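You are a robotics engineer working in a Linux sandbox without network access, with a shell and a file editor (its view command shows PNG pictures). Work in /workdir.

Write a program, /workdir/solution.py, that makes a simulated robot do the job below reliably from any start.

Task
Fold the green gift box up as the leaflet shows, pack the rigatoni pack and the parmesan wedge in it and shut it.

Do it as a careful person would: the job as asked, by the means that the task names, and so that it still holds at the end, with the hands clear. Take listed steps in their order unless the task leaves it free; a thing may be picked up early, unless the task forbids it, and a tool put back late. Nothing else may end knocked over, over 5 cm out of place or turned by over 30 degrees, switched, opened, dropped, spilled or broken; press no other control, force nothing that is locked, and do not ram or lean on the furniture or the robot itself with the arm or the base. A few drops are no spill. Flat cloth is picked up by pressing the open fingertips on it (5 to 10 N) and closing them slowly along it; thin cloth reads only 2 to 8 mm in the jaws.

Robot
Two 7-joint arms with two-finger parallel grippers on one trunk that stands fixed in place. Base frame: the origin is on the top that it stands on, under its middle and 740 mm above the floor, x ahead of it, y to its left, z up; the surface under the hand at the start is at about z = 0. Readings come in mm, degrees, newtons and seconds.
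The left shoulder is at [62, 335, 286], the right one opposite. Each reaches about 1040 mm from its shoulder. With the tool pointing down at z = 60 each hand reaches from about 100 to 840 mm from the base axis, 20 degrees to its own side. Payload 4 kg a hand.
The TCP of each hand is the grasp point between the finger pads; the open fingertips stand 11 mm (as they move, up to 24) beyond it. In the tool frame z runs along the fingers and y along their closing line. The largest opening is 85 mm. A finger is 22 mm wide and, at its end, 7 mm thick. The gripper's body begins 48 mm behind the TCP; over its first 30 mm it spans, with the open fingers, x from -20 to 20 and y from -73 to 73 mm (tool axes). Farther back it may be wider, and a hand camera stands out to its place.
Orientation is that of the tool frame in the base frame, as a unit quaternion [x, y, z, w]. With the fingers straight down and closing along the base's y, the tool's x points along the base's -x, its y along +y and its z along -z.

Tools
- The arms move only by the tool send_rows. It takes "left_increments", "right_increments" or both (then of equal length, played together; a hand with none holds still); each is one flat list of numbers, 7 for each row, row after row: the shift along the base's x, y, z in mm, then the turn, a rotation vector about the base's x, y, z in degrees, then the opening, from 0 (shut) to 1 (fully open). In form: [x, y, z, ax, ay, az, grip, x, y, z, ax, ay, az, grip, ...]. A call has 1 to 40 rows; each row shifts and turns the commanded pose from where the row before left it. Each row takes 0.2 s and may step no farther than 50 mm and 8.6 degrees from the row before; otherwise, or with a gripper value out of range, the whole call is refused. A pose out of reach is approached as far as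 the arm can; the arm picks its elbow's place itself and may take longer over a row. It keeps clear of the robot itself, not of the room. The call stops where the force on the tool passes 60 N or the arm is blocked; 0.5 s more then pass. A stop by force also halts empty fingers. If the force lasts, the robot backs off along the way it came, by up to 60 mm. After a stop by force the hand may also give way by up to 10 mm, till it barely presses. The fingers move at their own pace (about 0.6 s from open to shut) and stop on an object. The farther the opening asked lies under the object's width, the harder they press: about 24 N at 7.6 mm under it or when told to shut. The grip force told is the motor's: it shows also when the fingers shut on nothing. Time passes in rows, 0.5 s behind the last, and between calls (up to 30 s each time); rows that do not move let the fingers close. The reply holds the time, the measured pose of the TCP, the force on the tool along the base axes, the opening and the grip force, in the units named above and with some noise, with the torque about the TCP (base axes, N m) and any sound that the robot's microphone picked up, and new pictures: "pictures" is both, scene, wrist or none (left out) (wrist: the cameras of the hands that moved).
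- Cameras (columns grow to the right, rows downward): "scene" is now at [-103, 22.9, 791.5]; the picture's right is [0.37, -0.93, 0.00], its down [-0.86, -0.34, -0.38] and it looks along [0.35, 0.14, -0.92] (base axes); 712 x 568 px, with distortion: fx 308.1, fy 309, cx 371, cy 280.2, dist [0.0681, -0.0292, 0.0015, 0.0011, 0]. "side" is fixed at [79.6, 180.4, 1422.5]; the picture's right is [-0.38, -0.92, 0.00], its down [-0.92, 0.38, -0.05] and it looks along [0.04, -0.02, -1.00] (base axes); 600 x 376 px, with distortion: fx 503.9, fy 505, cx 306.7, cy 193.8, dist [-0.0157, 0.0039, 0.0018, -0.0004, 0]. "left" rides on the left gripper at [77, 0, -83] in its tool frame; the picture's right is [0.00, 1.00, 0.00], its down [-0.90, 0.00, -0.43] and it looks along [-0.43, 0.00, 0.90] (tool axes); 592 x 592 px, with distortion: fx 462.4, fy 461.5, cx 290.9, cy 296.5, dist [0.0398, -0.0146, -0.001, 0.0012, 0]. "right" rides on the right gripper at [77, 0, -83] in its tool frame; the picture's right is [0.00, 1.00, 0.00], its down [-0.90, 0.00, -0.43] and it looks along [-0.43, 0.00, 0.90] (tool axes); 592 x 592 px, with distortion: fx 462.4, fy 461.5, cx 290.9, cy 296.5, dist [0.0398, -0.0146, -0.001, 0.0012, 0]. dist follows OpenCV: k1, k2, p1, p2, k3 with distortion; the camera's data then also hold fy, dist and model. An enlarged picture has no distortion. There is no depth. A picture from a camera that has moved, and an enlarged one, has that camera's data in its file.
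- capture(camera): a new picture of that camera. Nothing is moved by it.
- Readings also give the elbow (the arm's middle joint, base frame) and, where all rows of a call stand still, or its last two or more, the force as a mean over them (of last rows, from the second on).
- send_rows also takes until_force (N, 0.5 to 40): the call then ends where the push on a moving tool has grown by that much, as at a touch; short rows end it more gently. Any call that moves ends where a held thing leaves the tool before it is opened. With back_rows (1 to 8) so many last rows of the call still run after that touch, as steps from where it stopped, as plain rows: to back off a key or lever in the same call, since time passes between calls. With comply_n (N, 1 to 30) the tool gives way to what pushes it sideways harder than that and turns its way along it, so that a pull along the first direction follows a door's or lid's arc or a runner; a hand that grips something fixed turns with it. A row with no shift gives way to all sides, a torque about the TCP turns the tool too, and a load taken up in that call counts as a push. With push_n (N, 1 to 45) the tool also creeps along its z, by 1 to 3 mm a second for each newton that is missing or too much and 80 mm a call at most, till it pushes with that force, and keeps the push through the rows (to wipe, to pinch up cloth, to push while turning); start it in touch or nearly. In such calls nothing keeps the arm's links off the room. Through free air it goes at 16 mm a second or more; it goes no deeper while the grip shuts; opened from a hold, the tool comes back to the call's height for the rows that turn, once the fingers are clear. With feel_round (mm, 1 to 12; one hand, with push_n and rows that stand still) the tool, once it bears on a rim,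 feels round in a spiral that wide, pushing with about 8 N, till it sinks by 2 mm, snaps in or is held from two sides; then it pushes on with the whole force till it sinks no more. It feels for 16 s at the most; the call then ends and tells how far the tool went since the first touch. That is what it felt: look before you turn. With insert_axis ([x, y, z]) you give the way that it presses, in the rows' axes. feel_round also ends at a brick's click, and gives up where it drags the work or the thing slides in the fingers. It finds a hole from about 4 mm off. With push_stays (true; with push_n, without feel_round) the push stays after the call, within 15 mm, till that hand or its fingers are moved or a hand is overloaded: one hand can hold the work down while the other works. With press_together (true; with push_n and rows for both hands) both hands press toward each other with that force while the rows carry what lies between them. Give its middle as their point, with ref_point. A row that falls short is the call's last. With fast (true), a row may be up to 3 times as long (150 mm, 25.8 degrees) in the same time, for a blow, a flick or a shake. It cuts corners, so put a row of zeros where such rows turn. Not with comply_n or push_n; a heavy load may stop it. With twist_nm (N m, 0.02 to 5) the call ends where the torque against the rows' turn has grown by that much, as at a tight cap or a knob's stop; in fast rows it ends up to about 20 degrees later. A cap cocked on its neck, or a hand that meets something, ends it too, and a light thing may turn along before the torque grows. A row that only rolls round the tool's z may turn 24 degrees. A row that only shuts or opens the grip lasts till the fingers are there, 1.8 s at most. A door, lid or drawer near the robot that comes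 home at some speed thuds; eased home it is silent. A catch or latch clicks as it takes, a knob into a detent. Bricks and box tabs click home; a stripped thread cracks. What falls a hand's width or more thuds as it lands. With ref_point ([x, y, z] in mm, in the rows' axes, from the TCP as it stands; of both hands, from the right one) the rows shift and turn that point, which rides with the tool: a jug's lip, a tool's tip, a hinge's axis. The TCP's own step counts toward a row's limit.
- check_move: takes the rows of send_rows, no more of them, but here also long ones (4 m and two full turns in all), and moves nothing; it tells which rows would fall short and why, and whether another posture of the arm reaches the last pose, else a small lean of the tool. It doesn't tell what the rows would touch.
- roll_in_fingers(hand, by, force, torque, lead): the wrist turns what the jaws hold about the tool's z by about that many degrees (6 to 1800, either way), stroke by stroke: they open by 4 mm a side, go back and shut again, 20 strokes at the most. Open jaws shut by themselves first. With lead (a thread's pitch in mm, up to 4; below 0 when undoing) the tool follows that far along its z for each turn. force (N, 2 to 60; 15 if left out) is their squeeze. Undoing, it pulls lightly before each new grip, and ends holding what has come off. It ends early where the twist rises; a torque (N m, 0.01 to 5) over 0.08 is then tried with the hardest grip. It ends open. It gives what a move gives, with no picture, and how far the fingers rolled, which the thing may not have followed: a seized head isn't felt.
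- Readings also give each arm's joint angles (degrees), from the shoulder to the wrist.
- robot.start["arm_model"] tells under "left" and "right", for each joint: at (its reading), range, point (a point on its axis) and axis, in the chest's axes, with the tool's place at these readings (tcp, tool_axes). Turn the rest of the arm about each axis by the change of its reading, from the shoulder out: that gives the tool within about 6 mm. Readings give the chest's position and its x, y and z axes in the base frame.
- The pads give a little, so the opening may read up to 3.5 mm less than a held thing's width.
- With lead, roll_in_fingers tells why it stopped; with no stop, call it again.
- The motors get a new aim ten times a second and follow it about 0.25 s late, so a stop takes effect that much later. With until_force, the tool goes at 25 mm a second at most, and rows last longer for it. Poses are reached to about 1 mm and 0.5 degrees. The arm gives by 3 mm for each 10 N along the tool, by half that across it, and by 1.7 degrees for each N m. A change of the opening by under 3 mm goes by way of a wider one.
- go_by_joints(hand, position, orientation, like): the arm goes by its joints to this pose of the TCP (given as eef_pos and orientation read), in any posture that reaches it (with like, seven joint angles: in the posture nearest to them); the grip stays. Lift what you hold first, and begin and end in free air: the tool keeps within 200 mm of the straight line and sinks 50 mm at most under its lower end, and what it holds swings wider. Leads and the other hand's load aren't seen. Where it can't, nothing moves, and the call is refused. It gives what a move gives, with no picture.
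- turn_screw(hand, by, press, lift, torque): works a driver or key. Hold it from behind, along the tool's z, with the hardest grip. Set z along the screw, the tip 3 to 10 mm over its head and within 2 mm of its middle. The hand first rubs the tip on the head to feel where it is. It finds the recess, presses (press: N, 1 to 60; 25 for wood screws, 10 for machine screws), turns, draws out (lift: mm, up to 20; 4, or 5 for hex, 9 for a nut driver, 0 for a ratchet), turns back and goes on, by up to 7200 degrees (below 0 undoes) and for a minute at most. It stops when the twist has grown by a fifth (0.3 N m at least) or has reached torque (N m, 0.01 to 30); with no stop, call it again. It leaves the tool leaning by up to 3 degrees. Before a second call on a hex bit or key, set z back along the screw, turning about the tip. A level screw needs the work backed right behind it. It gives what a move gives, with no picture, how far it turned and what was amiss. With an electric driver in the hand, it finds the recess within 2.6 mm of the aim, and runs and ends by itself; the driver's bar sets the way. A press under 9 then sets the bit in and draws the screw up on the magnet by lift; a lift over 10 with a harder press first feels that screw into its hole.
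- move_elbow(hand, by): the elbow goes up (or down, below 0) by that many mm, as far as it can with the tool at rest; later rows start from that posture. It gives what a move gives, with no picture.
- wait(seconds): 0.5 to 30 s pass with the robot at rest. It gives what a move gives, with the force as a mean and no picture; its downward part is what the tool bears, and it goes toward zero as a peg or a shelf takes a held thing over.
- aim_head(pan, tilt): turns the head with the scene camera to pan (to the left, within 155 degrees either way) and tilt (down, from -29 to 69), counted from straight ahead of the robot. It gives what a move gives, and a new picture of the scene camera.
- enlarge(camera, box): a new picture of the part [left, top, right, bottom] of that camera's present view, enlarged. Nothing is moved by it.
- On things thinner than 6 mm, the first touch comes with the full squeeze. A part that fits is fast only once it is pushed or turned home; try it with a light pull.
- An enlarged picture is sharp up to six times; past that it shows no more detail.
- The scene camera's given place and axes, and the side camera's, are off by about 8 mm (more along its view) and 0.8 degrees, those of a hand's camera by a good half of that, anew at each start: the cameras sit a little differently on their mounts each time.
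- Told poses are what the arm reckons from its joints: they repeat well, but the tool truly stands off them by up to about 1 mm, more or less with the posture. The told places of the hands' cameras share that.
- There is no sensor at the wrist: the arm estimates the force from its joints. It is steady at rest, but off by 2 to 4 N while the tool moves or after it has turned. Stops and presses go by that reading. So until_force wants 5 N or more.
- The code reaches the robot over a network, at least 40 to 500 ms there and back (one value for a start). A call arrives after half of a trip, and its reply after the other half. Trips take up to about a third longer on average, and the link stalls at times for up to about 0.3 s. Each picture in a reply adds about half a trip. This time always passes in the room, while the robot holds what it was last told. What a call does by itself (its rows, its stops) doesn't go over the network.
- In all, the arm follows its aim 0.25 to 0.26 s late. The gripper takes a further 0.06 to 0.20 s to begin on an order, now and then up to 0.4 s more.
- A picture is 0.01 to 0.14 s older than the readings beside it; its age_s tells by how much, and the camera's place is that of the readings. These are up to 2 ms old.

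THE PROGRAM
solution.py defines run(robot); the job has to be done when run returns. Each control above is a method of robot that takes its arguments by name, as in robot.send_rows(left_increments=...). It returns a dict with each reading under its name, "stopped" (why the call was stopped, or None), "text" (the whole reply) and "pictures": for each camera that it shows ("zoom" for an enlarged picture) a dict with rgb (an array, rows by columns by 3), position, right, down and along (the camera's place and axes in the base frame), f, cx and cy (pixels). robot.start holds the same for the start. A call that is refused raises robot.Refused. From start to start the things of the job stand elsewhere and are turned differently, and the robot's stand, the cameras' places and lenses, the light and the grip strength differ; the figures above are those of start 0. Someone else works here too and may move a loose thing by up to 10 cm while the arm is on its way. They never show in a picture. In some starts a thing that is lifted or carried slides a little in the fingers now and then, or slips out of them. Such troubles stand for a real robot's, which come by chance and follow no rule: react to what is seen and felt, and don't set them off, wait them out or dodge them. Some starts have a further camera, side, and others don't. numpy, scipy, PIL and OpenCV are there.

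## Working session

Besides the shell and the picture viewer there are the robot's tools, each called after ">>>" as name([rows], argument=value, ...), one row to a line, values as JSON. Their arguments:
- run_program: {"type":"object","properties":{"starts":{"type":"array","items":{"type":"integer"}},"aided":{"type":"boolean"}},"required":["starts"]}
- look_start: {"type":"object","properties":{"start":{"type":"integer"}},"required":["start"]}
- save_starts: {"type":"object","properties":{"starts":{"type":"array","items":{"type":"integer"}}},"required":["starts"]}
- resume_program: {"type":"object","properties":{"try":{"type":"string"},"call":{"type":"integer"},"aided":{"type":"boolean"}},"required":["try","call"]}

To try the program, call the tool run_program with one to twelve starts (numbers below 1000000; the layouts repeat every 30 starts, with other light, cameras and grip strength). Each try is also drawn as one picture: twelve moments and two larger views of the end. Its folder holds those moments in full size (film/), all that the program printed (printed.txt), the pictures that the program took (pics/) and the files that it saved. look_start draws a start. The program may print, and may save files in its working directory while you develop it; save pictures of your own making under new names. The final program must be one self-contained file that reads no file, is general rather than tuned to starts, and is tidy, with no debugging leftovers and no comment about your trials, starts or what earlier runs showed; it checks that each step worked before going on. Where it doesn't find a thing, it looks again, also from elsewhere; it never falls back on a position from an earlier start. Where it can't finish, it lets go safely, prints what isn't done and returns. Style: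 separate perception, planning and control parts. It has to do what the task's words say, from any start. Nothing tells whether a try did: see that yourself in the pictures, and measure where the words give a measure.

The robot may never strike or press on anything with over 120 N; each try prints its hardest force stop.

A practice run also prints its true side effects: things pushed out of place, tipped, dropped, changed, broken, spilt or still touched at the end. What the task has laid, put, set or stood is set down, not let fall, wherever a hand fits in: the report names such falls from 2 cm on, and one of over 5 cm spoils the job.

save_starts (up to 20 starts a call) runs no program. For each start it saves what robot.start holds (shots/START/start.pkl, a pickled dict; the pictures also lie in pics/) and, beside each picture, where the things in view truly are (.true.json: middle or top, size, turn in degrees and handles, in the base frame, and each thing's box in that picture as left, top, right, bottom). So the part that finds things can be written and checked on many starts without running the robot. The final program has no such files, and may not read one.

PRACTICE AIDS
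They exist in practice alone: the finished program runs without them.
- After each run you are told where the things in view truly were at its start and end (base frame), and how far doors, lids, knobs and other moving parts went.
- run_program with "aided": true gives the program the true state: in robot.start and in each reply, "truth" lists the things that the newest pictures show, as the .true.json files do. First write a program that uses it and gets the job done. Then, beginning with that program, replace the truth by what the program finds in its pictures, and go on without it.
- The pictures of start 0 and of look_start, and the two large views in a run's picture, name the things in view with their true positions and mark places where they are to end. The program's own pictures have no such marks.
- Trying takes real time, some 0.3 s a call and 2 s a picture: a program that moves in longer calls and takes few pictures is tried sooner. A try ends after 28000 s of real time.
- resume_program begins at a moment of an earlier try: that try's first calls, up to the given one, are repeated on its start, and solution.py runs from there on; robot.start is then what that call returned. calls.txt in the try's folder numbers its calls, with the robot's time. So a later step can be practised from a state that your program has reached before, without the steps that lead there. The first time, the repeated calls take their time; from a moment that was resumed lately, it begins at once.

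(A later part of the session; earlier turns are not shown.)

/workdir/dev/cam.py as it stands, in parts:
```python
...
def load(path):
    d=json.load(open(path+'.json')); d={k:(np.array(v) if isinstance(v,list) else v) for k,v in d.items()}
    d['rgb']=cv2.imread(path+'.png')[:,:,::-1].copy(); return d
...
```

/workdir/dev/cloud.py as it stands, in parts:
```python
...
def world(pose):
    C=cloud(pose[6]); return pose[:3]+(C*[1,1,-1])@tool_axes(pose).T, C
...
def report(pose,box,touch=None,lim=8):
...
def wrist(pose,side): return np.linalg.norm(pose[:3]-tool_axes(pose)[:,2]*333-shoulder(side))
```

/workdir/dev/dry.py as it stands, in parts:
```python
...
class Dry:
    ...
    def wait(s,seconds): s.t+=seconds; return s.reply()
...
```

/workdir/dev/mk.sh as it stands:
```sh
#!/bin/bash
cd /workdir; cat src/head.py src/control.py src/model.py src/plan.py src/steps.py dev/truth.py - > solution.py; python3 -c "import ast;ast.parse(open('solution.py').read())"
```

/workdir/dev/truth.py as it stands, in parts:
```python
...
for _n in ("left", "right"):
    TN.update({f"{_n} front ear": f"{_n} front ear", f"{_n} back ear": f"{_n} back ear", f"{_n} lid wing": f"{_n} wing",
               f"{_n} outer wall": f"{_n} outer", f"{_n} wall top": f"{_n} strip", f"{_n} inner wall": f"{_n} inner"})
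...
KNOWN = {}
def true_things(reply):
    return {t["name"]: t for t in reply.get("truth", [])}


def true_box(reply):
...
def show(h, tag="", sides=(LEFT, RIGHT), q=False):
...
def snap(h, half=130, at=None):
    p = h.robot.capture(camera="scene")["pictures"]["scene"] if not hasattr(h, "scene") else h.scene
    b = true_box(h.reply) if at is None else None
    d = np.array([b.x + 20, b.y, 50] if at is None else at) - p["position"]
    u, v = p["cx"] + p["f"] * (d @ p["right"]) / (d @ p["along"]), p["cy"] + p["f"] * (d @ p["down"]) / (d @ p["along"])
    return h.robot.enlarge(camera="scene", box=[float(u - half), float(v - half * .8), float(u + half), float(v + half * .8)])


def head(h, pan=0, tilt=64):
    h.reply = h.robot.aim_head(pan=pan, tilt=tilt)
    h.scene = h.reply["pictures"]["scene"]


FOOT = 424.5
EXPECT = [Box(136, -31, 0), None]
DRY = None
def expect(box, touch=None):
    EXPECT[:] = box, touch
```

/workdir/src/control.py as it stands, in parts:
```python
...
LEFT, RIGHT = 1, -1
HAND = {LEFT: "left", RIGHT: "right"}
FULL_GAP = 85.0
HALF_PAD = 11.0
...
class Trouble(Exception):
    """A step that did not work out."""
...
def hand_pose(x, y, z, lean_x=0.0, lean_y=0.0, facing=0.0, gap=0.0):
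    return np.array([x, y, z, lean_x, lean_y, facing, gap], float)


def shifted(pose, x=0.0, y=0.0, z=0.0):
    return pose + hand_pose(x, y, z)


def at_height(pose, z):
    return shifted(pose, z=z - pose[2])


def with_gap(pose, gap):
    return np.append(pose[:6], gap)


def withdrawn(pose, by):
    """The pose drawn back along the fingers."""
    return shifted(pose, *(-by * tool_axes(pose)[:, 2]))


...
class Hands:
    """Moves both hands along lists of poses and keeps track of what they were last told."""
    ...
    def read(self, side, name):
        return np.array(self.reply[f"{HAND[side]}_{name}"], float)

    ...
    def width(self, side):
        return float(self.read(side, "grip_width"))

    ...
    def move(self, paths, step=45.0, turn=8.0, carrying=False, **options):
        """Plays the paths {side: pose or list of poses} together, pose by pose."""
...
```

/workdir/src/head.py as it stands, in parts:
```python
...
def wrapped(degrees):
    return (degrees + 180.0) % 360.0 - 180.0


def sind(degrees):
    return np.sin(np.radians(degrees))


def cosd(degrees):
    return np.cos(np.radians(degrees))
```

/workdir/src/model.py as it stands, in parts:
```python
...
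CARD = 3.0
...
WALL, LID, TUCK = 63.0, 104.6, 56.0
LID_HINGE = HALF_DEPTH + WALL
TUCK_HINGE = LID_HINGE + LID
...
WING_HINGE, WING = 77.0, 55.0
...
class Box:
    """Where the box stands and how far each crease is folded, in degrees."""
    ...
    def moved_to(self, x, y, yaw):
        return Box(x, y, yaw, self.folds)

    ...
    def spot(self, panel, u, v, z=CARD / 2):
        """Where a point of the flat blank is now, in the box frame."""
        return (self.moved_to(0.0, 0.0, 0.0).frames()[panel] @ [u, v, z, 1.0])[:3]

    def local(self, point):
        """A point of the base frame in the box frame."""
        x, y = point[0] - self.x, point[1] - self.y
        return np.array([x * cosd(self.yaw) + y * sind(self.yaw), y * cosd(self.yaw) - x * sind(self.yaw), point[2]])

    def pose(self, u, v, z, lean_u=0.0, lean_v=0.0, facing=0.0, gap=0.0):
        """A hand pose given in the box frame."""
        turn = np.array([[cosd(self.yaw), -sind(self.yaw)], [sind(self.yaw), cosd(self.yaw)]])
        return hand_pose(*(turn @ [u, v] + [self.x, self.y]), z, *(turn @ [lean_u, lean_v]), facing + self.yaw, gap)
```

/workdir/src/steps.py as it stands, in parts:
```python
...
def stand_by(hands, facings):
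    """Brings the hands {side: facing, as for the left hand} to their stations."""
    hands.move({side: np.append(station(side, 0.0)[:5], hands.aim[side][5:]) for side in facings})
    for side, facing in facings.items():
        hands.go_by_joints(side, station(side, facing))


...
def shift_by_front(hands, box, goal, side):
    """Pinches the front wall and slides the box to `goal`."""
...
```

```bash
cd /workdir; head -24 runs/044_start4/printed.txt | cut -c1-200; ls runs/044_start4/pics | tail -3; tail -3 runs/044_start4/calls.txt
```

```text
hold t=229 |l e=[ 0.6 -0.8 11.7] F=[-4  2 32] w=85.5 q=[ 36  35   0 132   0  12 147] | 311.0,60.1,-2.7,t0 F88 B84 L-21 T4 lEf-13 lEb-19 rEf-13 rEb-19
48 t=234 |r e=[ 0.  -1.  -0.5] F=[-2  0 -2] w=0.0 | 311.3,60.1,-2.7,t0 F88 B84 L-21 T4 lEf-13 lEb-19 rEf41 rEb-19
152 t=237 |r e=[ 0.1 -0.8  0.4] F=[2 0 1] w=0.0 | 311.3,60.1,-2.7,t0 F87 B84 L-21 T4 lEf-13 lEb-19 rEf147 rEb-19
ear free t=249 |r e=[-0.1 -0.8  0.2] F=[0 0 0] w=0.0 | 311.6,60.1,-2.8,t0 F81 B84 L-21 T4 lEf-13 lEb-19 rEf86 rEb-19
48 t=254 |r e=[ 0.3 -1.  -0.3] F=[1 1 0] w=0.0 | 311.5,60.1,-2.8,t0 F81 B86 L-21 T4 lEf-13 lEb-19 rEf86 rEb40
152 t=257 |r e=[ 0.4 -1.2  0.3] F=[-2 -1  0] w=0.0 | 311.9,60.1,-2.7,t0 F81 B86 L-21 T4 lEf-13 lEb-19 rEf86 rEb147
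ear free t=269 |r e=[ 0.3 -1.4 -0. ] F=[ 0  2 -2] w=0.0 | 312.0,60.0,-2.7,t0 F81 B79 L-21 T4 lEf-13 lEb-19 rEf86 rEb86
shifted t=297 | 298.8,-55.9,0.4,t0 F81 B79 L-21 T4 lEf-13 lEb-19 rEf86 rEb86
hold t=307 |r e=[ 0.8  0.6 11.8] F=[-3  0 32] w=85.5 q=[ 35  35  -3 134  11  11 132] | 299.1,-56.0,0.2,t0 F88 B78 L-21 T4 lEf-13 lEb-19 rEf86 rEb86
48 t=312 |l e=[ 0.1  0.5 -0.8] F=[-1  2 -3] w=0.0 | 299.1,-56.0,0.1,t0 F89 B78 L-21 T4 lEf38 lEb-19 rEf86 rEb86
152 t=315 |l e=[-0.2  0.   0.2] F=[ 0  2 -2] w=0.0 | 299.1,-56.0,0.1,t0 F87 B78 L-21 T4 lEf150 lEb-19 rEf86 rEb86
ear free t=327 |l e=[0.4 0.3 0.2] F=[ 0 -1 -2] w=0.0 | 299.3,-56.0,0.2,t0 F81 B78 L-21 T4 lEf88 lEb-19 rEf86 rEb86
48 t=332 |l e=[-0.5 -0.2  0.2] F=[ 1  0 -2] w=0.0 | 299.3,-56.0,0.2,t0 F81 B86 L-21 T4 lEf88 lEb40 rEf86 rEb86
152 t=335 |l e=[-0.2 -0.7  0.5] F=[-2  1 -1] w=0.0 | 299.3,-56.0,0.2,t0 F81 B84 L-21 T4 lEf88 lEb148 rEf86 rEb86
ear free t=347 |l e=[-0.8  0.1  0.1] F=[-1 -1 -1] w=0.0 | 299.3,-56.0,0.2,t0 F81 B79 L-21 T4 lEf88 lEb87 rEf86 rEb86
pulled t=351 |l e=[-4.9 -0.3  3.8] F=[-11   1  10] w=2.7 | 299.3,-56.0,0.2,t0 F93 B79 L-21 T4 lEf90 lEb87 rEf86 rEb86
pulled t=357 |l e=[ 2.6 -0.5  2.2] F=[ 4 -2  3] w=2.7 | 299.9,-56.0,0.1,t0 F88 B93 L-21 T4 lEf88 lEb91 rEf86 rEb86
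ears t=366 | 299.9,-55.9,0.0,t0 F88 B87 L-21 T4 lEf88 lEb91 rEf86 rEb86
hold t=390 |r e=[ 0.7 -0.1 13.5] F=[-3 -1 32] w=10.3 q=[  28   33  -11  135  -17    6 -110] | 299.9,-56.0,0.0,t0 F88 B87 L-21 T4 lEf88 lEb87 rEf86 rEb86
inner table -0.0 felt 64.4 held True t=397 |l e=[-0.5  4.3  0.1] F=[0 5 1] w=9.9 | 299.7,-56.0,0.2,t0 F88 B87 L-21 T4 lEf88 lEb87 lS15 lI16 rEf86 rEb86
I free t=402 |l e=[-0.3  0.3  0.4] F=[-1 -3 -1] w=9.9 q=[ 31  21   0 135  -2  24  61] | 299.9,-55.9,0.0,t0 F88 B87 L-21 T4 lEf88 lEb87 lS2 lI26 rEf86 rEb86
over t=410 |l e=[0.6 0.5 0.4] F=[ 0 -1  2] w=46.0 | 300.0,-56.0,0.0,t0 F88 B87 L-21 T4 lEf89 lEb89 lO89 lS14 lI70 rEf86 rEb86
astride t=419 |l e=[-1.2  0.9  0.1] F=[-3  2  0] w=11.0 q=[ 45  52 -46 132  94  68  13] | 302.0,-54.9,1.9,t0 F88 B87 L-21 T4 lEf90 lEb90 lO90 lS53 lI124 rEf86 rEb86
press 7 t=421 |l e=[-0.1  0.9  7.8] F=[-2  6 17] w=13.3 | 302.0,-54.9,1.9,t0 F88 B87 L-21 T4 lEf90 lEb90 lO90 lS69 lI109 rEf86 rEb86
237_scene.png
238_zoom.json
238_zoom.png
196 526.6 s go_by_joints
197 527.7 s aim_head
198 527.8 s enlarge
```

View /workdir/runs/044_start4/pics/238_zoom.png

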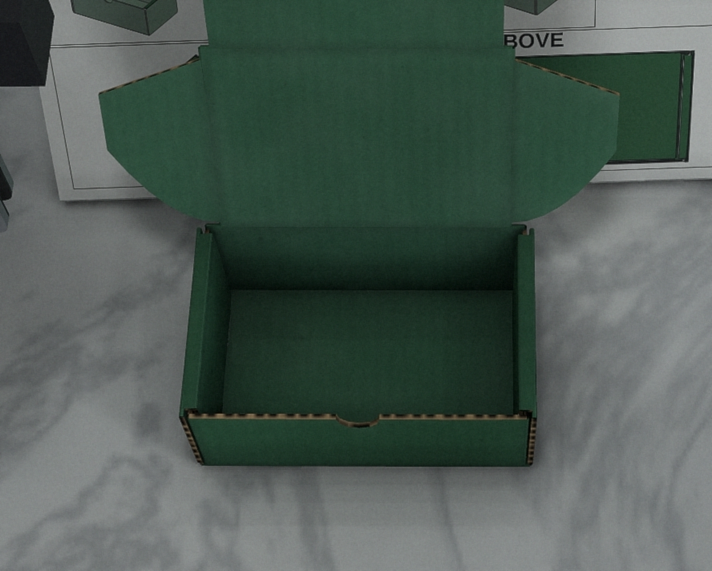

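```bash
cd /workdir; ls start0/pics shots/4/pics pics | head -40; python3 - <<'E'
import json
for t in json.load(open('shots/4/pics/000_scene.true.json')):
    if 'wall' not in t['name'] and 'ear' not in t['name']: print(t)
E
```

```text
pics:

shots/4/pics:
000_left.json
000_left.png
000_left.true.json
000_right.json
000_right.png
000_right.true.json
000_scene.json
000_scene.png
000_scene.true.json
000_side.json
000_side.png
000_side.true.json

start0/pics:
000_left.json
000_left.png
000_right.json
000_right.png
000_scene.json
000_scene.png
000_side.json
000_side.pngTraceback (most recent call last):
  File "<stdin>", line 3, in <module>
TypeError: string indices must be integers, not 'str'
```

```bash
cd /workdir; python3 - <<'E'
import json
d=json.load(open('shots/4/pics/000_scene.true.json'))
print(d.keys())
for t in d['things'] if 'things' in d else d[list(d)[0]]:
    if 'wall' not in t['name'] and 'ear' not in t['name']: print(t)
import glob
S=set()
for n in range(30):
    for f in glob.glob(f'shots/{n}/pics/*.true.json'):
        d=json.load(open(f))
        for t in d['things'] if 'things' in d else []:
            if t['name'] in('rigatoni pack','parmesan wedge','green gift box','leaflet'): S.add((t['name'],str(t['size'])))
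print(sorted(S))
E
cat dev/mont.py; sed -n '/^def run/,$p' runs/027_start4/solution.py
```

```text
dict_keys(['time_s', 'things'])
{'name': 'green gift box', 'centre': [136.0, -31.0, 2.0], 'size': [176.0, 108.0, 3.0], 'yaw': -90.0, 'tilt': 0, 'foot_top_z': [0.0, 3.0], 'box': [357, 303, 428, 348]}
{'name': 'rigatoni pack', 'centre': [317.0, 268.0, 10.0], 'size': [110.0, 54.0, 19.0], 'yaw': -164.0, 'tilt': 0, 'foot_top_z': [0.0, 19.0], 'box': [277, 237, 302, 275]}
{'name': 'green gift box inside', 'top': [140.0, -31.0, 3.0], 'size': [132.0, 81.0], 'yaw': -90.0}
{'name': 'parmesan wedge', 'centre': [370.0, -218.0, 9.0], 'size': [94.0, 44.0, 18.0], 'yaw': 100.0, 'tilt': 0, 'foot_top_z': [0.0, 18.0], 'box': [444, 238, 480, 255]}
{'name': 'leaflet', 'centre': [521.0, 35.0, 133.0], 'size': [420.0, 193.0, 265.0], 'yaw': -88.0, 'tilt': 0, 'foot_top_z': [0.0, 265.0], 'box': [293, 111, 466, 230]}
{'name': 'green gift box left lid wing', 'centre': [306.0, 70.0, 2.0], 'handles': [[316.0, 93.0, 2.0]], 'moves': 'turns', 'axis': [1.0, 0.0, 0.0], 'pivot': [304.0, 47.0, 2.0], 'now': 0.0, 'shut_open': [90.0, 0.0], 'box': [347, 251, 368, 281]}
{'name': 'green gift box tuck flap', 'centre': [386.0, -30.0, 2.0], 'handles': [[406.0, -30.0, 2.0]], 'moves': 'turns', 'axis': [0.0, -1.0, 0.0], 'pivot': [358.0, -30.0, 2.0], 'now': -0.0, 'shut_open': [90.0, 0.0], 'box': [369, 232, 420, 251]}
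{'name': 'green gift box right lid wing', 'centre': [306.0, -131.0, 2.0], 'handles': [[317.0, -153.0, 2.0]], 'moves': 'turns', 'axis': [-1.0, 0.0, 0.0], 'pivot': [304.0, -107.0, 2.0], 'now': 0.0, 'shut_open': [90.0, 0.0], 'box': [422, 253, 441, 284]}
{'name': 'green gift box lid', 'centre': [306.0, -30.0, 2.0], 'moves': 'turns', 'axis': [0.0, -1.0, 0.0], 'pivot': [253.0, -31.0, 2.0], 'now': -0.0, 'shut_open': [90.0, 0.0], 'box': [365, 249, 423, 284]}
[('green gift box', '[176.0, 108.0, 3.0]'), ('leaflet', '[420.0, 193.0, 265.0]'), ('parmesan wedge', '[94.0, 44.0, 18.0]'), ('rigatoni pack', '[110.0, 54.0, 19.0]')]
import sys,cv2,numpy as np,glob,os
# usage: mont.py out cols scale files...
out,cols,sc=sys.argv[1],int(sys.argv[2]),float(sys.argv[3])
fs=sys.argv[4:]
ims=[]
for f in fs:
    im=cv2.imread(f); im=cv2.resize(im,None,fx=sc,fy=sc,interpolation=cv2.INTER_AREA)
    im=(255*(im/255.)**0.7).astype(np.uint8)
    cv2.putText(im,os.path.basename(f)[:-4],(4,16),0,0.55,(0,0,255),2); ims.append(im)
h=max(i.shape[0] for i in ims); w=max(i.shape[1] for i in ims)
rows=(len(ims)+cols-1)//cols
M=np.zeros((rows*h,cols*w,3),np.uint8)
for k,i in enumerate(ims): M[k//cols*h:k//cols*h+i.shape[0],k%cols*w:k%cols*w+i.shape[1]]=i
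cv2.imwrite(out,M)
def run(robot):
    h = Hands(robot)
    head(h)
    S = LEFT
    if not DRY:
        # park rigatoni
        t = true_things(h.reply)['rigatoni pack']; f = wrapped(t['yaw'] + 180)
        g = hand_pose(*t['centre'][:2], 4, facing=f, gap=85)
        h.move({LEFT: [at_height(g, 100), g]}); h.move({LEFT: [with_gap(g, 0)] * 4})
        g = hand_pose(345, 345, 5, facing=0)
        h.move({LEFT: [at_height(h.aim[LEFT], 40), at_height(g, 40), g]}, step=20); h.move({LEFT: [with_gap(g, 85)] * 3 + [at_height(with_gap(g, 85), 150)]})
        t = true_things(h.reply)['parmesan wedge']; f = wrapped(t['yaw'] + 180)
        g = hand_pose(*t['centre'][:2], 4, facing=f, gap=85)
        h.move({RIGHT: [at_height(g, 100), g]}); h.move({RIGHT: [with_gap(g, 0)] * 4}); show(h, 'parm')
        g = hand_pose(345, -345, 5, facing=0)
        h.move({RIGHT: [at_height(h.aim[RIGHT], 40), at_height(g, 40), g]}, step=20); h.move({RIGHT: [with_gap(g, 85)] * 3 + [at_height(with_gap(g, 85), 150)]})
    box = true_box(h.reply)
    goal = box.moved_to(FOOT - 55 - 277, 60, 0)
    for _ in range(2):
        drag = lambda b, z: b.pose(150, 0, z, facing=-S * 60, gap=65)
        h.move({-S: [at_height(h.aim[-S], max(30, h.aim[-S][2])), drag(box, 30), drag(box, 10)]}); h.move({-S: drag(box, -2.5)}, step=5)
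        h.move({-S: shifted(drag(box, -2.5), 1.25 * (goal.x - box.x), 1.25 * (goal.y - box.y))}, step=3); expect(goal); show(h, 'drag', [-S])
        box = true_box(h.reply)
        if np.hypot(box.x - goal.x, box.y - goal.y) < 20: break
    h.move({-S: at_height(h.aim[-S], 40)})
    box = true_box(h.reply)
    stand_up_tuck(h, box, S)
    box = Box(FOOT - 255, S * 85, 0)
    h.move({S: lid_pose(box, S, 0, 1)}, step=10); expect(box); show(h, 'pulled', [S])
    fold_back(h, box, S)
    box = Box(min(300, FOOT - 85), S * 55, 0)
    carry_by_lid(h, box, S); expect(box.folded({'back': 86, 'lid': -16, 'tuck': 20}), ['floor', 'front']); show(h, 'free', [S])
    fold_front(h, box, S); show(h, 'F done')
```

```bash
cd /workdir; cat >> src/plan.py <<'E'


def tuck_pinch(box, side, lid, lean, above=9.0, gap=0.0):
    """Fingers across the tuck flap of the standing box, their ends `above` its crease."""
    u, _, z = box.folded({"lid": lid}).spot("lid", TUCK_HINGE, 0.0)
    return box.pose(u + above * sind(lean), side * 25.0, z + above * cosd(lean), lean, side * 6.0, side * 90.0, gap)


def wing_pose(box, side, angle, radius=42.0):
    """Shut fingers against the outer face of a wing of the upright lid."""
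    hinge = box.spot("back", LID_HINGE, 0.0)
    along, outward = np.array([-sind(angle), cosd(angle)]), np.array([cosd(angle), sind(angle)])
    u, v = [hinge[0], WING_HINGE] + radius * along + (CARD / 2 + np.abs(outward) @ [HALF_PAD, 9.0]) * outward
    lean_u = np.interp(angle, [0.0, 90.0, 160.0], [4.0, -6.0, -20.0])
    return box.pose(u, side * v, hinge[2] + 63.0, lean_u, side * 16.0, side * -180.0)


def corner_pose(box, side, lid, tuck, on_lid, on_tuck, clear=0.0):
    """One finger end on the lid and one on the tuck flap, so far from the crease between them."""
    folded = box.folded({"lid": lid, "tuck": tuck})
    rear, front = folded.spot("lid", TUCK_HINGE - on_lid, 0.0, 0.0), folded.spot("tuck", TUCK_HINGE + on_tuck, 0.0, -clear)
    (u, _, z), (du, _, dz) = (rear + front) / 2, rear - front
    return box.pose(u, side * 12.0, z, np.degrees(np.arctan2(-dz, du)), 0.0, side * 90.0, np.hypot(du, dz))


def hook_pose(box, side, lid, lean, on_lid=14.0, gap=FULL_GAP):
    """Open fingers over the tuck flap, the farther one against the back of the lid."""
    u, _, z = box.folded({"lid": lid}).spot("lid", TUCK_HINGE - on_lid, 0.0, 0.0)
    return box.pose(u - gap / 2 * cosd(lean), side * 12.0, z + gap / 2 * sind(lean), lean, 0.0, side * 90.0, gap)


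def wall_top_pose(box, side):
    """Open fingers on the top of a finished side wall, clear of the lid."""
    return box.pose(-2.0, side * 93.0, WALL + CARD + 1.0, lean_v=side * 14.0, facing=side * 90.0, gap=70.0)
E
cat > /tmp/e.py <<'E'
import sys; sys.path.insert(0,'dev')
from cloud import *
from scipy.spatial import cKDTree
F={'back':87,'lid':3,'tuck':0,'front':89}
for n in HAND.values(): F.update({f'{n} {k}':90 for k in('front ear','back ear','outer','strip','inner')})
b=Box(280,60,0,F)
def hh(p,q): return cKDTree(world(p)[0]).query(world(q)[0])[0].min()
hold=tuck_pinch(b,-1,3,0)
for a in (-25,0,30,60,90,120,140,160):
    p=wing_pose(b,1,a); print('wing',a,b.local(p).round(),report(p,b.folded({'left wing':max(a,0)}),'left wing'),'hh %.0f wrist %.0f'%(hh(p,hold),wrist(p,1)))
b=b.folded({'left wing':92,'right wing':92})
hold=wall_top_pose(b,-1)
for L,lean in ((3,0),(-20,-25),(-46,-55),(10,-55)):
    bb=b.folded({'lid':L,'tuck':90-lean-87-L}); p=tuck_pinch(b,1,L,lean); print('crease',L,lean,bb.folds['tuck'],report(p,bb),'| holder',report(hold,bb),'hh %.0f wrist %.0f'%(hh(p,hold),wrist(p,1)))
for L,lean in ((-15,0),(5,4),(25,14),(42,25)):
    bb=b.folded({'lid':L,'tuck':52}); p=hook_pose(b,1,L,lean); print('hook',L,b.local(p).round(),report(p,bb),'| holder',report(hold,bb),'hh %.0f wrist %.0f'%(hh(p,hold),wrist(p,1)))
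for L,T,a,c in ((46,52,18,42),(48,70,20,40),(50,90,24,36),(54,110,30,30),(62,112,36,26),(72,108,40,22)):
    bb=b.folded({'lid':L,'tuck':T}); p=corner_pose(b,1,L,T,a,c); print('corner',L,T,b.local(p).round(),p[3:].round(),'tip',bb.spot('tuck',277.6,0).round(),report(p,bb),'| holder',report(hold,bb),'hh %.0f wrist %.0f'%(hh(p,hold),wrist(p,1)))
E
python3 /tmp/e.py
```

```text
wing -25 [ 89. 109. 127.] pen -19.1 at uv(179,115) depth 0 link 19; hh 85 wrist 375
wing 0 [ 70. 119. 127.] pen 0.0 at uv(179,125) depth 0 link 17; hh 95 wrist 356
wing 30 [ 50. 121. 127.] pen 1.4 at uv(191,114) depth 7 link 18; hh 97 wrist 322
wing 60 [ 29. 111. 127.] pen 2.9 at uv(190,123) depth 7 link 19; hh 87 wrist 291
wing 90 [ 15.  88. 127.] pen 3.2 at uv(190,131) depth 7 link 15; hh 67 wrist 273
wing 120 [ 14.  69. 127.] pen 1.3 at uv(193,117) depth 7 link 18; hh 53 wrist 253
wing 140 [ 18.  55. 127.] pen -0.5 at uv(194,123) depth 7 link 20; hh 40 wrist 245
wing 160 [ 29.  43. 127.] pen -2.0 at uv(186,121) depth 0 link 17; hh 29 wrist 242
crease 3 0 0  lid 8@0 tuck -1@0 | holder  right back ear 4@0 right front ear 4@0 right wing 5@39 right outer 3@0 right strip 2@0 right inner 5@0 hh 102 wrist 415
crease -20 -25 48  lid 7@0 tuck -1@0 | holder  right back ear 4@0 right front ear 4@0 right wing 6@39 right outer 3@0 right strip 2@0 right inner 5@0 hh 98 wrist 331
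crease -46 -55 104  lid 5@0 tuck -1@0 | holder  right back ear 4@0 right front ear 4@0 right wing 6@39 right outer 3@0 right strip 2@0 right inner 5@0 hh 82 wrist 236
crease 10 -55 48  lid 7@0 tuck -1@0 | holder  lid 7@39 right back ear 4@0 right front ear 4@0 right wing 5@0 right outer 3@0 right strip 2@0 right inner 5@0 hh 88 wrist 234
hook -15 [ 44.  12. 150.]  lid -1@4 tuck -1@14 | holder  right back ear 4@0 right front ear 4@0 right wing 6@39 right outer 3@0 right strip 2@0 right inner 5@0 hh 71 wrist 421
hook 5 [ 13.  12. 158.]  lid -0@0 tuck 2@14 | holder  lid 7@39 right back ear 4@0 right front ear 4@0 right wing 5@0 right outer 3@0 right strip 2@0 right inner 5@0 hh 67 wrist 419
hook 25 [-16.  12. 159.]  lid -0@0 | holder  lid 7@39 tuck 6@94 right back ear 4@0 right front ear 4@0 right wing 4@0 right outer 3@0 right strip 2@0 right inner 5@0 hh 66 wrist 433
hook 42 [-37.  12. 154.]  lid 0@0 | holder  lid 7@7 right back ear 4@0 right front ear 4@0 right wing 4@0 right outer 3@0 right strip 2@0 right inner 5@0 hh 63 wrist 449
corner 46 52 [-28.  12. 134.] [10.  0. 90. 56.] tip [-69.   0. 136.]  lid -0@0 tuck -0@0 | holder  lid 7@7 right back ear 4@0 right front ear 4@0 right wing 4@0 right outer 3@0 right strip 2@0 right inner 5@0 hh 63 wrist 402
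corner 48 70 [-27.  12. 124.] [-3.  0. 90. 52.] tip [-67.   0. 115.]  lid -0@0 tuck -0@0 | holder  lid 7@7 right back ear 4@0 right front ear 4@0 right wing 4@0 right outer 3@0 right strip 2@0 right inner 5@0 hh 65 wrist 359
corner 50 90 [-23.  12. 115.] [-13.   0.  90.  45.] tip [-57.   0.  95.]  lid -0@0 tuck -0@0 | holder  lid 7@7 right back ear 4@0 right front ear 4@0 right wing 4@0 right outer 3@0 right strip 2@0 right inner 5@0 hh 67 wrist 328
corner 54 110 [-17.  12. 107.] [-16.   0.  90.  37.] tip [-42.   0.  77.]  lid 0@0 tuck 0@0 | holder  lid 7@4 right back ear 4@0 right front ear 4@0 right wing 4@0 right outer 3@0 right strip 2@0 right inner 5@0 hh 66 wrist 318
corner 62 112 [-19.  12.  97.] [-12.   0.  90.  38.] tip [-41.   0.  63.]  lid -0@0 tuck -0@0 | holder  lid 6@4 right back ear 4@0 right front ear 4@0 right wing 4@0 right outer 3@0 right strip 2@0 right inner 5@0 hh 62 wrist 322
corner 72 108 [-23.  12.  84.] [-12.   0.  90.  42.] tip [-43.   0.  46.]  lid 0@0 tuck 0@0 | holder  lid 5@0 right back ear 4@0 right front ear 4@0 right wing 4@0 right outer 3@0 right strip 2@0 right inner 5@0 hh 60 wrist 316
```

```bash
cd /workdir; python3 - <<'E'
s=open('src/plan.py').read()
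s=s.replace('''    lean_u = np.interp(angle, [0.0, 90.0, 160.0], [4.0, -6.0, -20.0])
    return box.pose(u, side * v, hinge[2] + 63.0, lean_u, side * 16.0, side * -180.0)''','''    lean_u, lean_v = np.interp(angle, [0.0, 90.0, 160.0], [2.0, -5.0, -16.0]), np.interp(angle, [60.0, 160.0], [8.0, 13.0])
    return box.pose(u, side * v, hinge[2] + 63.0, lean_u, side * lean_v, side * -180.0)''')
open('src/plan.py','w').write(s)
E
cat >> src/steps.py <<'E'
def pinch_tuck(hands, box, side):
    """Takes the tuck flap of the standing box and holds the lid upright with it."""
    lid, upright = box.folds["lid"], 90.0 - box.folds["back"]
    start = shifted(tuck_pinch(box, side, lid, 6.0, gap=64.0), x=7.0)
    hands.move({side: [withdrawn(start, 70.0), start]})
    hands.move({side: [tuck_pinch(box, side, lid + 4.0, 12.0, gap=20.0), *[tuck_pinch(box, side, lid + 4.0, 12.0)] * 3]}, step=10)
    if not 1.0 < hands.width(side) < 7.0:
        raise Trouble("the tuck flap is not between the fingers")
    hands.move({side: [tuck_pinch(box, side, angle, lean, above=6.0)
                       for angle, lean in zip(np.linspace(lid + 4.0, upright, 4), (12.0, 8.0, 4.0, 0.0))]}, step=10)
    show(hands, 'upright', [side], q=True)  # dev


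def fold_wing(hands, box, side):
    """While the other hand holds the lid upright: creases a wing almost flat against the lid."""
    start = wing_pose(box, side, -22.0)
    hands.move({side: [withdrawn(start, 70.0), start]})
    for leg in ((0, 20, 40, 60, 80), (100, 120, 140, 162)):
        hands.move({side: [wing_pose(box, side, angle) for angle in leg]}, step=12)
        show(hands, str(leg[-1]))  # dev
    hands.wait(10)
    hands.move({side: [*(wing_pose(box, side, angle) for angle in (135, 110, 90, 70)), withdrawn(wing_pose(box, side, 70), 70.0)]}, step=15)
    show(hands, 'wing free')  # dev


def let_go_of_tuck(hands, side):
    opened = with_gap(hands.aim[side], 64.0)
    hands.move({side: [opened, opened, withdrawn(opened, 75.0)]}, step=20)


def hold_wall_top(hands, box, side):
    top = wall_top_pose(box, side)
    hands.move({side: [withdrawn(top, 120.0), withdrawn(top, 10.0)]})
    hands.move({side: shifted(top, z=-10.0)}, step=6)
    show(hands, 'wall top', [side], q=True)  # dev


def crease_tuck(hands, box, side):
    """With the tuck flap pinched: tips the lid back and the hand forward, which bends the flap."""
    upright = 90.0 - box.folds["back"]
    for leg in (((-10, -12), (-22, -25)), ((-34, -40), (-46, -55))):
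        hands.move({side: [tuck_pinch(box, side, upright - 3 + lid, lean) for lid, lean in leg]}, step=14)
        show(hands, f'crease {leg[-1]}')  # dev
    hands.wait(4)
    hands.move({side: [tuck_pinch(box, side, upright - 3 + lid, lean) for lid, lean in ((-34, -45), (-22, -38), (-10, -38))]}, step=14)
    let_go_of_tuck(hands, side)
    show(hands, 'creased', [side], q=True)  # dev


def close_lid(hands, box, side):
    """Draws the lid down with one finger while the other steers the tuck flap in behind the front wall."""
    lid = box.folds["lid"]
    start = hook_pose(box, side, lid - 8.0, 0.0)
    hands.move({side: [shifted(start, z=75.0), start]})
    for leg in (((lid + 8, 0), (10, 6)), ((25, 14), (42, 25))):
        hands.move({side: [hook_pose(box, side, *point) for point in leg]}, step=14)
        show(hands, f'hook {leg[-1]}')  # dev
    for point in ((46, 52, 18, 42, 8), (48, 70, 20, 40), (50, 90, 24, 36), (54, 110, 30, 30), (62, 112, 36, 26), (72, 108, 40, 22)):
        hands.move({side: corner_pose(box, side, *point)}, step=6)
        show(hands, f'corner {point}', [side])  # dev
    for lid in (80, 88, 93, 96):
        u, _, z = box.folded({"lid": lid}).spot("lid", TUCK_HINGE - 40.0, 0.0, 0.0)
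        hands.move({side: box.pose(u - 12.0, side * 12.0, z + 3, -12.0 if lid < 85 else -6.0, 0.0, side * 90.0, 24.0)}, step=6)
        show(hands, f'press {lid}', [side])  # dev
    hands.wait(5)
    hands.move({side: shifted(hands.aim[side], z=20.0)}, step=5)
    show(hands, 'off', [side])  # dev
    hands.move({side: shifted(hands.aim[side], z=80.0)})
E
dev/mk.sh <<'E'
def run(robot):
    h = Hands(robot)
    head(h)
    folds = {'back': 87, 'lid': -22, 'tuck': 4, 'front': 89}
    KNOWN.update(folds)
    expect(Box(FOOT - 85, 60, 0, folds), None)
    box = true_box(h.reply)
    def look():
        stand_by(h, {s: s * h.aim[s][5] for s in HAND})
        if DRY: return EXPECT[0]
        head(h); return true_box(h.reply)
    for side, name, grasp, level, gap in ((LEFT, 'rigatoni pack', 9.0, 24.0, 61.0), (RIGHT, 'parmesan wedge', 4.0, 27.0, 48.0)):
        t = {'centre': (345, side * 345), 'yaw': 180} if DRY else true_things(h.reply)[name]
        stand_by(h, {side: 0.0})
        g = hand_pose(*t['centre'][:2], grasp, facing=wrapped(t['yaw'] + 180), gap=85)
        h.move({side: [at_height(g, 100), g]}); h.move({side: [with_gap(g, 0)] * 4}); show(h, name, [side])
        there = box.pose(2, 0, level, facing=side * 90)
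        h.move({side: [at_height(with_gap(g, 0), 95), at_height(there, 95), at_height(there, 40)]}, step=25, carrying=True)
        h.move({side: there}, step=6, carrying=True); show(h, 'in', [side], q=True)
        h.move({side: [with_gap(there, gap)] * 3}); show(h, 'open', [side])
        h.move({side: at_height(with_gap(there, gap), 120)}, step=25)
        box = look()
    show(h, 'packed', []); snap(h, 70)
    S = LEFT
    stand_by(h, {S: 90.0, -S: -180.0}); pinch_tuck(h, box, S); fold_wing(h, box, -S); let_go_of_tuck(h, S); box = look()
    stand_by(h, {-S: 90.0, S: -180.0}); pinch_tuck(h, box, -S); fold_wing(h, box, S)
    stand_by(h, {S: 90.0}); hold_wall_top(h, box, S); crease_tuck(h, box, -S)
    if not DRY: box = true_box(h.reply)
    close_lid(h, box, -S); h.move({S: withdrawn(h.aim[S], 100)}); look(); show(h, 'end', []); h.wait(20); head(h); show(h, 'later', []); snap(h, 70)
E
python3 dev/dry.py 354
```

```text
  [rigatoni pack] leaf -12 
  [in] leaf -10 
  [parmesan wedge] leaf -14 
  [in] leaf -12 
  [upright] leaf 9 
  [80]  r:J4 124 J6 58 J7 151
  [upright] leaf 9 r:J4 123 J6 71 J7 152
  [80]  l:J4 136 J6 57 J7 172
  [162]  l:J4 141 J6 28 J7 157
  [wing free]  l:J4 141 J6 48 J7 161
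  [wall top]  l:J4 145 J6 60 J7 154
  [crease (-22, -25)]  r:J4 114 J6 48 J7 175
  [crease (-46, -55)] post -53 leaf 22 r:J4 128 J6 23 J7 175
  [creased] post -42 r:J4 127 J6 33 J7 172
  [hook (10, 6)]  r:J4 115 J6 69 J7 162
  [corner (50, 90, 24, 36)] post 19 
  [corner (54, 110, 30, 30)] post 7 
  [corner (62, 112, 36, 26)] post 10 
  [corner (72, 108, 40, 22)] post 12 
  [press 80] post 14 
  [end]  l:J4 143 J6 58 J7 119
time 147
```

```bash
cd /workdir; python3 - <<'E'
s=open('src/plan.py').read()
s=s.replace('''def tuck_pinch(box, side, lid, lean, above=9.0, gap=0.0):''','''def tuck_pinch(box, side, facing, lid, lean, above=9.0, gap=0.0):''')
s=s.replace("side * 25.0, z + above * cosd(lean), lean, side * 6.0, side * 90.0, gap)","side * 35.0, z + above * cosd(lean), lean, side * 6.0, side * facing, gap)")
s=s.replace("side * 12.0, z, np.degrees(np.arctan2(-dz, du)), 0.0, side * 90.0,","side * 38.0, z, np.degrees(np.arctan2(-dz, du)), side * 3.0, side * -90.0,")
s=s.replace("side * 12.0, z + gap / 2 * sind(lean), lean, 0.0, side * 90.0, gap)","side * 38.0, z + gap / 2 * sind(lean), lean, side * 3.0, side * -90.0, gap)")
s=s.replace("lean_v=side * 14.0, facing=side * 90.0, gap=70.0","lean_v=side * 16.0, facing=side * 90.0, gap=70.0")
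open('src/plan.py','w').write(s)
s=open('src/steps.py').read()
s=s.replace("def pinch_tuck(hands, box, side):","def pinch_tuck(hands, box, side, facing):")
a=s.index("def pinch_tuck"); b=s.index("def fold_wing")
s=s[:a]+s[a:b].replace("tuck_pinch(box, side, ","tuck_pinch(box, side, facing, ")+s[b:].replace("tuck_pinch(box, side, ","tuck_pinch(box, side, -90.0, ")
s=s.replace("side * 12.0, z + 3, -12.0 if lid < 85 else -6.0, 0.0, side * 90.0, 24.0","side * 38.0, z + 3, -12.0 if lid < 85 else -6.0, side * 3.0, side * -90.0, 24.0")
open('src/steps.py','w').write(s)
E
cat > /tmp/run2.py <<'E'
def run(robot):
    h = Hands(robot)
    head(h)
    folds = {'back': 87, 'lid': -22, 'tuck': 4, 'front': 89}
    KNOWN.update(folds)
    expect(Box(FOOT - 85, 0, 0, folds), None)
    box = true_box(h.reply)
    def look():
        stand_by(h, {s: s * h.aim[s][5] for s in HAND})
        if DRY: return EXPECT[0]
        head(h); return true_box(h.reply)
    shift_by_front(h, box, box.moved_to(min(300, FOOT - 85), 0, 0), RIGHT); box = look()
    for side, name, grasp, level, gap in ((LEFT, 'rigatoni pack', 9.0, 24.0, 61.0), (RIGHT, 'parmesan wedge', 4.0, 27.0, 48.0)):
        t = {'centre': (300, side * 345), 'yaw': 180} if DRY else true_things(h.reply)[name]
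        stand_by(h, {side: 0.0})
        g = hand_pose(*t['centre'][:2], grasp, facing=wrapped(t['yaw'] + 180), gap=85)
        h.move({side: [at_height(g, 100), g]}); h.move({side: [with_gap(g, 0)] * 4}); show(h, name, [side])
        there = box.pose(2, 0, level, facing=side * -90)
        h.move({side: [at_height(with_gap(g, 0), 95), at_height(there, 95), at_height(there, 40)]}, step=25, carrying=True)
        h.move({side: there}, step=6, carrying=True); show(h, 'in', [side], q=True)
        h.move({side: [with_gap(there, gap)] * 3}); show(h, 'open', [side])
        h.move({side: at_height(with_gap(there, gap), 120)}, step=25)
        box = look()
    show(h, 'packed', []); snap(h, 70)
    for S in (LEFT, RIGHT):
        stand_by(h, {S: 90.0, -S: -180.0}); pinch_tuck(h, box, S, 90.0); fold_wing(h, box, -S); let_go_of_tuck(h, S); box = look()
    stand_by(h, {S: -90.0, -S: 90.0}); hold_wall_top(h, box, -S); pinch_tuck(h, box, S, -90.0); crease_tuck(h, box, S)
    if not DRY: box = true_box(h.reply)
    close_lid(h, box, S); h.move({-S: withdrawn(h.aim[-S], 100)}); look(); show(h, 'end', []); h.wait(20); head(h); show(h, 'later', []); snap(h, 70)
E
dev/mk.sh < /tmp/run2.py; python3 dev/dry.py 354
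```

```text
  [rigatoni pack] leaf 14 l:J4 145 J6 57 J7 118
  [in]  l:J4 143 J6 47 J7 15
  [parmesan wedge] leaf 12 r:J4 145 J6 60 J7 62
  [in]  r:J4 143 J6 51 J7 30
  [upright] leaf 9 
  [80]  r:J4 131 J6 58 J7 160
  [upright] leaf 9 r:J4 124 J6 69 J7 152
  [80]  l:J4 131 J6 58 J7 160
  [wall top]  l:J4 140 J6 60 J7 152
  [upright] leaf 9 
  [crease (-46, -55)] post 23 leaf 22 r:J4 140 J6 38 J7 93
  [creased]  r:J4 138 J6 46 J7 81
  [end]  l:J4 139 J6 58 J7 119
time 163
```

>>> resume_program(try="044_start4", call=198, aided=true)

```text
start 4: the program ran to its end; ended at 810 s after 107 calls; force stops 0; side effects: none; picture: runs/045_start4/film.png
truly, at the start (base frame, mm): green gift box middle [136.0, -31.0, 2.0], turned -90.0 degrees; rigatoni pack middle [317.0, 268.0, 10.0], turned -164.0 degrees; green gift box inside top [140.0, -31.0, 3.0], turned -90.0 degrees; parmesan wedge middle [370.0, -218.0, 9.0], turned 100.0 degrees; leaflet middle [521.0, 35.0, 133.0], turned -88.0 degrees; green gift box left lid wing middle [306.0, 70.0, 2.0], turned to 0.0 degrees (shut 90.0, open 0.0); green gift box tuck flap middle [386.0, -30.0, 2.0], turned to -0.0 degrees (shut 90.0, open 0.0); green gift box left back ear middle [220.0, 78.0, 2.0], turned to 0.0 degrees (shut 90.0, open 0.0); green gift box right lid wing middle [306.0, -131.0, 2.0], turned to 0.0 degrees (shut 90.0, open 0.0); green gift box lid middle [306.0, -30.0, 2.0], turned to -0.0 degrees (shut 90.0, open 0.0); green gift box back wall middle [222.0, -31.0, 2.0], turned to -0.0 degrees (shut 90.0, open 0.0); green gift box left inner wall middle [136.0, 158.0, 2.0], turned to 0.0 degrees (shut 90.0, open 0.0); green gift box left wall top middle [136.0, 124.0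, 2.0], turned to 0.0 degrees (shut 90.0, open 0.0); green gift box right back ear middle [221.0, -139.0, 2.0], turned to 0.0 degrees (shut 90.0, open 0.0); green gift box left outer wall middle [136.0, 89.0, 2.0], turned to -0.0 degrees (shut 90.0, open 0.0)
truly, at the end (base frame, mm): green gift box middle [283.0, -4.0, 2.0], turned -93.0 degrees; rigatoni pack middle [286.0, -3.0, 13.0], turned 88.0 degrees; green gift box inside top [287.0, -4.0, 3.0], turned -93.0 degrees; parmesan wedge middle [288.0, -3.0, 31.0], turned -94.0 degrees; green gift box right lid wing middle [286.0, -79.0, 86.0], turned to 95.4 degrees (shut 90.0, open 0.0); green gift box left lid wing middle [295.0, 69.0, 86.0], turned to 100.2 degrees (shut 90.0, open 0.0); green gift box left wall top middle [288.0, 82.0, 65.0], turned to 81.5 degrees (shut 90.0, open 0.0); green gift box right wall top middle [278.0, -89.0, 65.0], turned to 86.4 degrees (shut 90.0, open 0.0); green gift box left outer wall middle [288.0, 85.0, 33.0], turned to 89.6 degrees (shut 90.0, open 0.0); green gift box right outer wall middle [278.0, -92.0, 33.0], turned to 89.5 degrees (shut 90.0, open 0.0); green gift box left inner wall middle [288.0, 78.0, 35.0], turned to 97.8 degrees (shut 90.0, open 0.0); green gift box left front ear middle [258.0, 83.0, 32.0], turned to 89.5 degrees (shut 90.0, open 0.0); green gift box tuck flap middle [245.0, -1.0, 129.0], turned to 68.6 degrees (shut 90.0, open 0.0); green gift box right back ear middle [311.0, -91.0, 34.0], turned to 89.4 degrees (shut 90.0, open 0.0); green gift box right inner wall middle [278.0, -85.0, 34.0], turned to 93.0 degrees (shut 90.0, open 0.0); green gift box left back ear middle [321.0, 79.0, 34.0], turned to 89.4 degrees (shut 90.0, open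 0.0)
truly, parts that move: green gift box left lid wing turns from 90 (shut) to 0 (open) degrees: 0 at the start, -0.1 to 168 on the way, 100.2 at the end; green gift box tuck flap turns from 90 (shut) to 0 (open) degrees: -0 at the start, -5.4 to 115.4 on the way, 68.6 at the end; green gift box left back ear turns from 90 (shut) to 0 (open) degrees: 0 at the start, -19.2 to 148.1 on the way, 89.4 at the end; green gift box right lid wing turns from 90 (shut) to 0 (open) degrees: 0 at the start, 0 to 160 on the way, 95.4 at the end; green gift box lid turns from 90 (shut) to 0 (open) degrees: -0 at the start, -45.9 to 83.3 on the way, 49.9 at the end; green gift box back wall turns from 90 (shut) to 0 (open) degrees: -0 at the start, -0 to 92.6 on the way, 84.2 at the end; green gift box left inner wall turns from 90 (shut) to 0 (open) degrees: 0 at the start, 0 to 136.8 on the way, 97.8 at the end; green gift box left wall top turns from 90 (shut) to 0 (open) degrees: 0 at the start, 0 to 84.6 on the way, 81.5 at the end
I98 rEf90 rEb90 rW95 rO90 rS87 rI92
hook (10, 6) t=758 |l e=[0.7 0.1 7.2] F=[-2  0 17] w=71.8 |r e=[0.3 0.6 0.8] F=[ 2  3 -3] w=85.1 | 283.0,-2.5,-2.6,t0 F89 B88 L10 T56 lEf90 lEb90 lW100 lO90 lS82 lI98 rEf90 rEb90 rW95 rO90 rS87 rI92
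hook (42, 25) t=759 |l e=[0.6 0.4 7. ] F=[-2  0 14] w=71.4 |r e=[0.5 0.7 0.1] F=[ 4  3 -3] w=85.1 | 282.3,-3.1,-3.1,t0 F89 B91 L36 T46 lEf90 lEb90 lW100 lO90 lS82 lI98 rEf90 rEb90 rW95 rO90 rS87 rI92
corner (46, 52, 18, 42, 8) t=761 |r e=[0.6 0.5 0.9] F=[ 1  3 -1] w=59.7 | 282.3,-3.1,-3.1,t0 F89 B91 L40 T49 lEf90 lEb90 lW100 lO90 lS82 lI98 rEf90 rEb90 rW95 rO90 rS87 rI92
corner (48, 70, 20, 40) t=762 |r e=[-0.   0.2 -0.1] F=[-1  4 -2] w=50.9 | 282.0,-3.0,-3.0,t0 F89 B91 L44 T76 lEf90 lEb90 lW100 lO90 lS82 lI98 rEf90 rEb90 rW95 rO90 rS87 rI92
corner (50, 90, 24, 36) t=763 |r e=[-0.5  0.2  0.8] F=[-2  2 -1] w=43.7 | 282.0,-3.0,-3.0,t0 F89 B91 L45 T95 lEf90 lEb90 lW100 lO90 lS82 lI98 rEf90 rEb90 rW95 rO90 rS87 rI92
corner (54, 110, 30, 30) t=765 |r e=[-1.2  0.4  1.8] F=[-6  2  3] w=36.9 | 283.0,-3.0,-3.0,t0 F89 B91 L48 T113 lEf90 lEb90 lW100 lO90 lS82 lI98 rEf90 rEb90 rW95 rO90 rS87 rI93
corner (62, 112, 36, 26) t=766 |r e=[-0.9  0.8  2.9] F=[-5  3  3] w=38.0 | 283.0,-3.0,-3.0,t0 F89 B91 L55 T115 lEf90 lEb90 lW100 lO90 lS82 lI98 rEf90 rEb90 rW95 rO90 rS87 rI93
corner (72, 108, 40, 22) t=768 |r e=[-1.3  0.8  2.8] F=[-7  3  4] w=42.2 | 283.0,-3.0,-3.0,t0 F89 B91 L66 T111 lEf90 lEb90 lW100 lO90 lS82 lI98 rEf90 rEb90 rW95 rO90 rS87 rI93
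press 80 t=768 |r e=[-1.1  0.5  5. ] F=[-6  1  6] w=39.1 | 283.0,-3.0,-3.0,t0 F89 B91 L69 T115 lEf90 lEb90 lW100 lO90 lS82 lI98 rEf90 rEb90 rW95 rO90 rS86 rI93
press 88 t=769 |r e=[1.7 0.5 9. ] F=[-5 -2 16] w=38.4 | 283.0,-3.0,-3.0,t0 F89 B91 L78 T115 lEf90 lEb90 lW100 lO90 lS82 lI98 rEf90 rEb90 rW95 rO90 rS86 rI93
press 93 t=770 |r e=[ 1.   0.6 11.2] F=[-6 -2 20] w=38.4 | 283.0,-3.0,-3.0,t0 F89 B91 L81 T115 lEf90 lEb90 lW100 lO90 lS82 lI98 rEf90 rEb90 rW95 rO90 rS86 rI93
press 96 t=771 |r e=[ 0.7  0.4 12.7] F=[-9 -3 24] w=37.6 | 283.0,-3.0,-3.0,t0 F89 B91 L83 T115 lEf90 lEb90 lW100 lO90 lS82 lI98 rEf90 rEb90 rW95 rO90 rS86 rI93
off t=778 |r e=[0.6 0.8 4.8] F=[-1  2  3] w=32.3 | 283.0,-3.0,-3.0,t0 F89 B91 L75 T115 lEf90 lEb90 lW100 lO90 lS82 lI98 rEf90 rEb90 rW95 rO90 rS86 rI93
end t=788 | 283.0,-3.6,-3.2,t0 F89 B91 L75 T69 lEf90 lEb89 lW100 lO90 lS82 lI98 rEf90 rEb89 rW95 rO90 rS86 rI93
later t=810 | 283.0,-3.6,-3.2,t0 F89 B91 L75 T69 lEf90 lEb89 lW100 lO90 lS82 lI98 rEf90 rEb89 rW95 rO90 rS86 rI93
```

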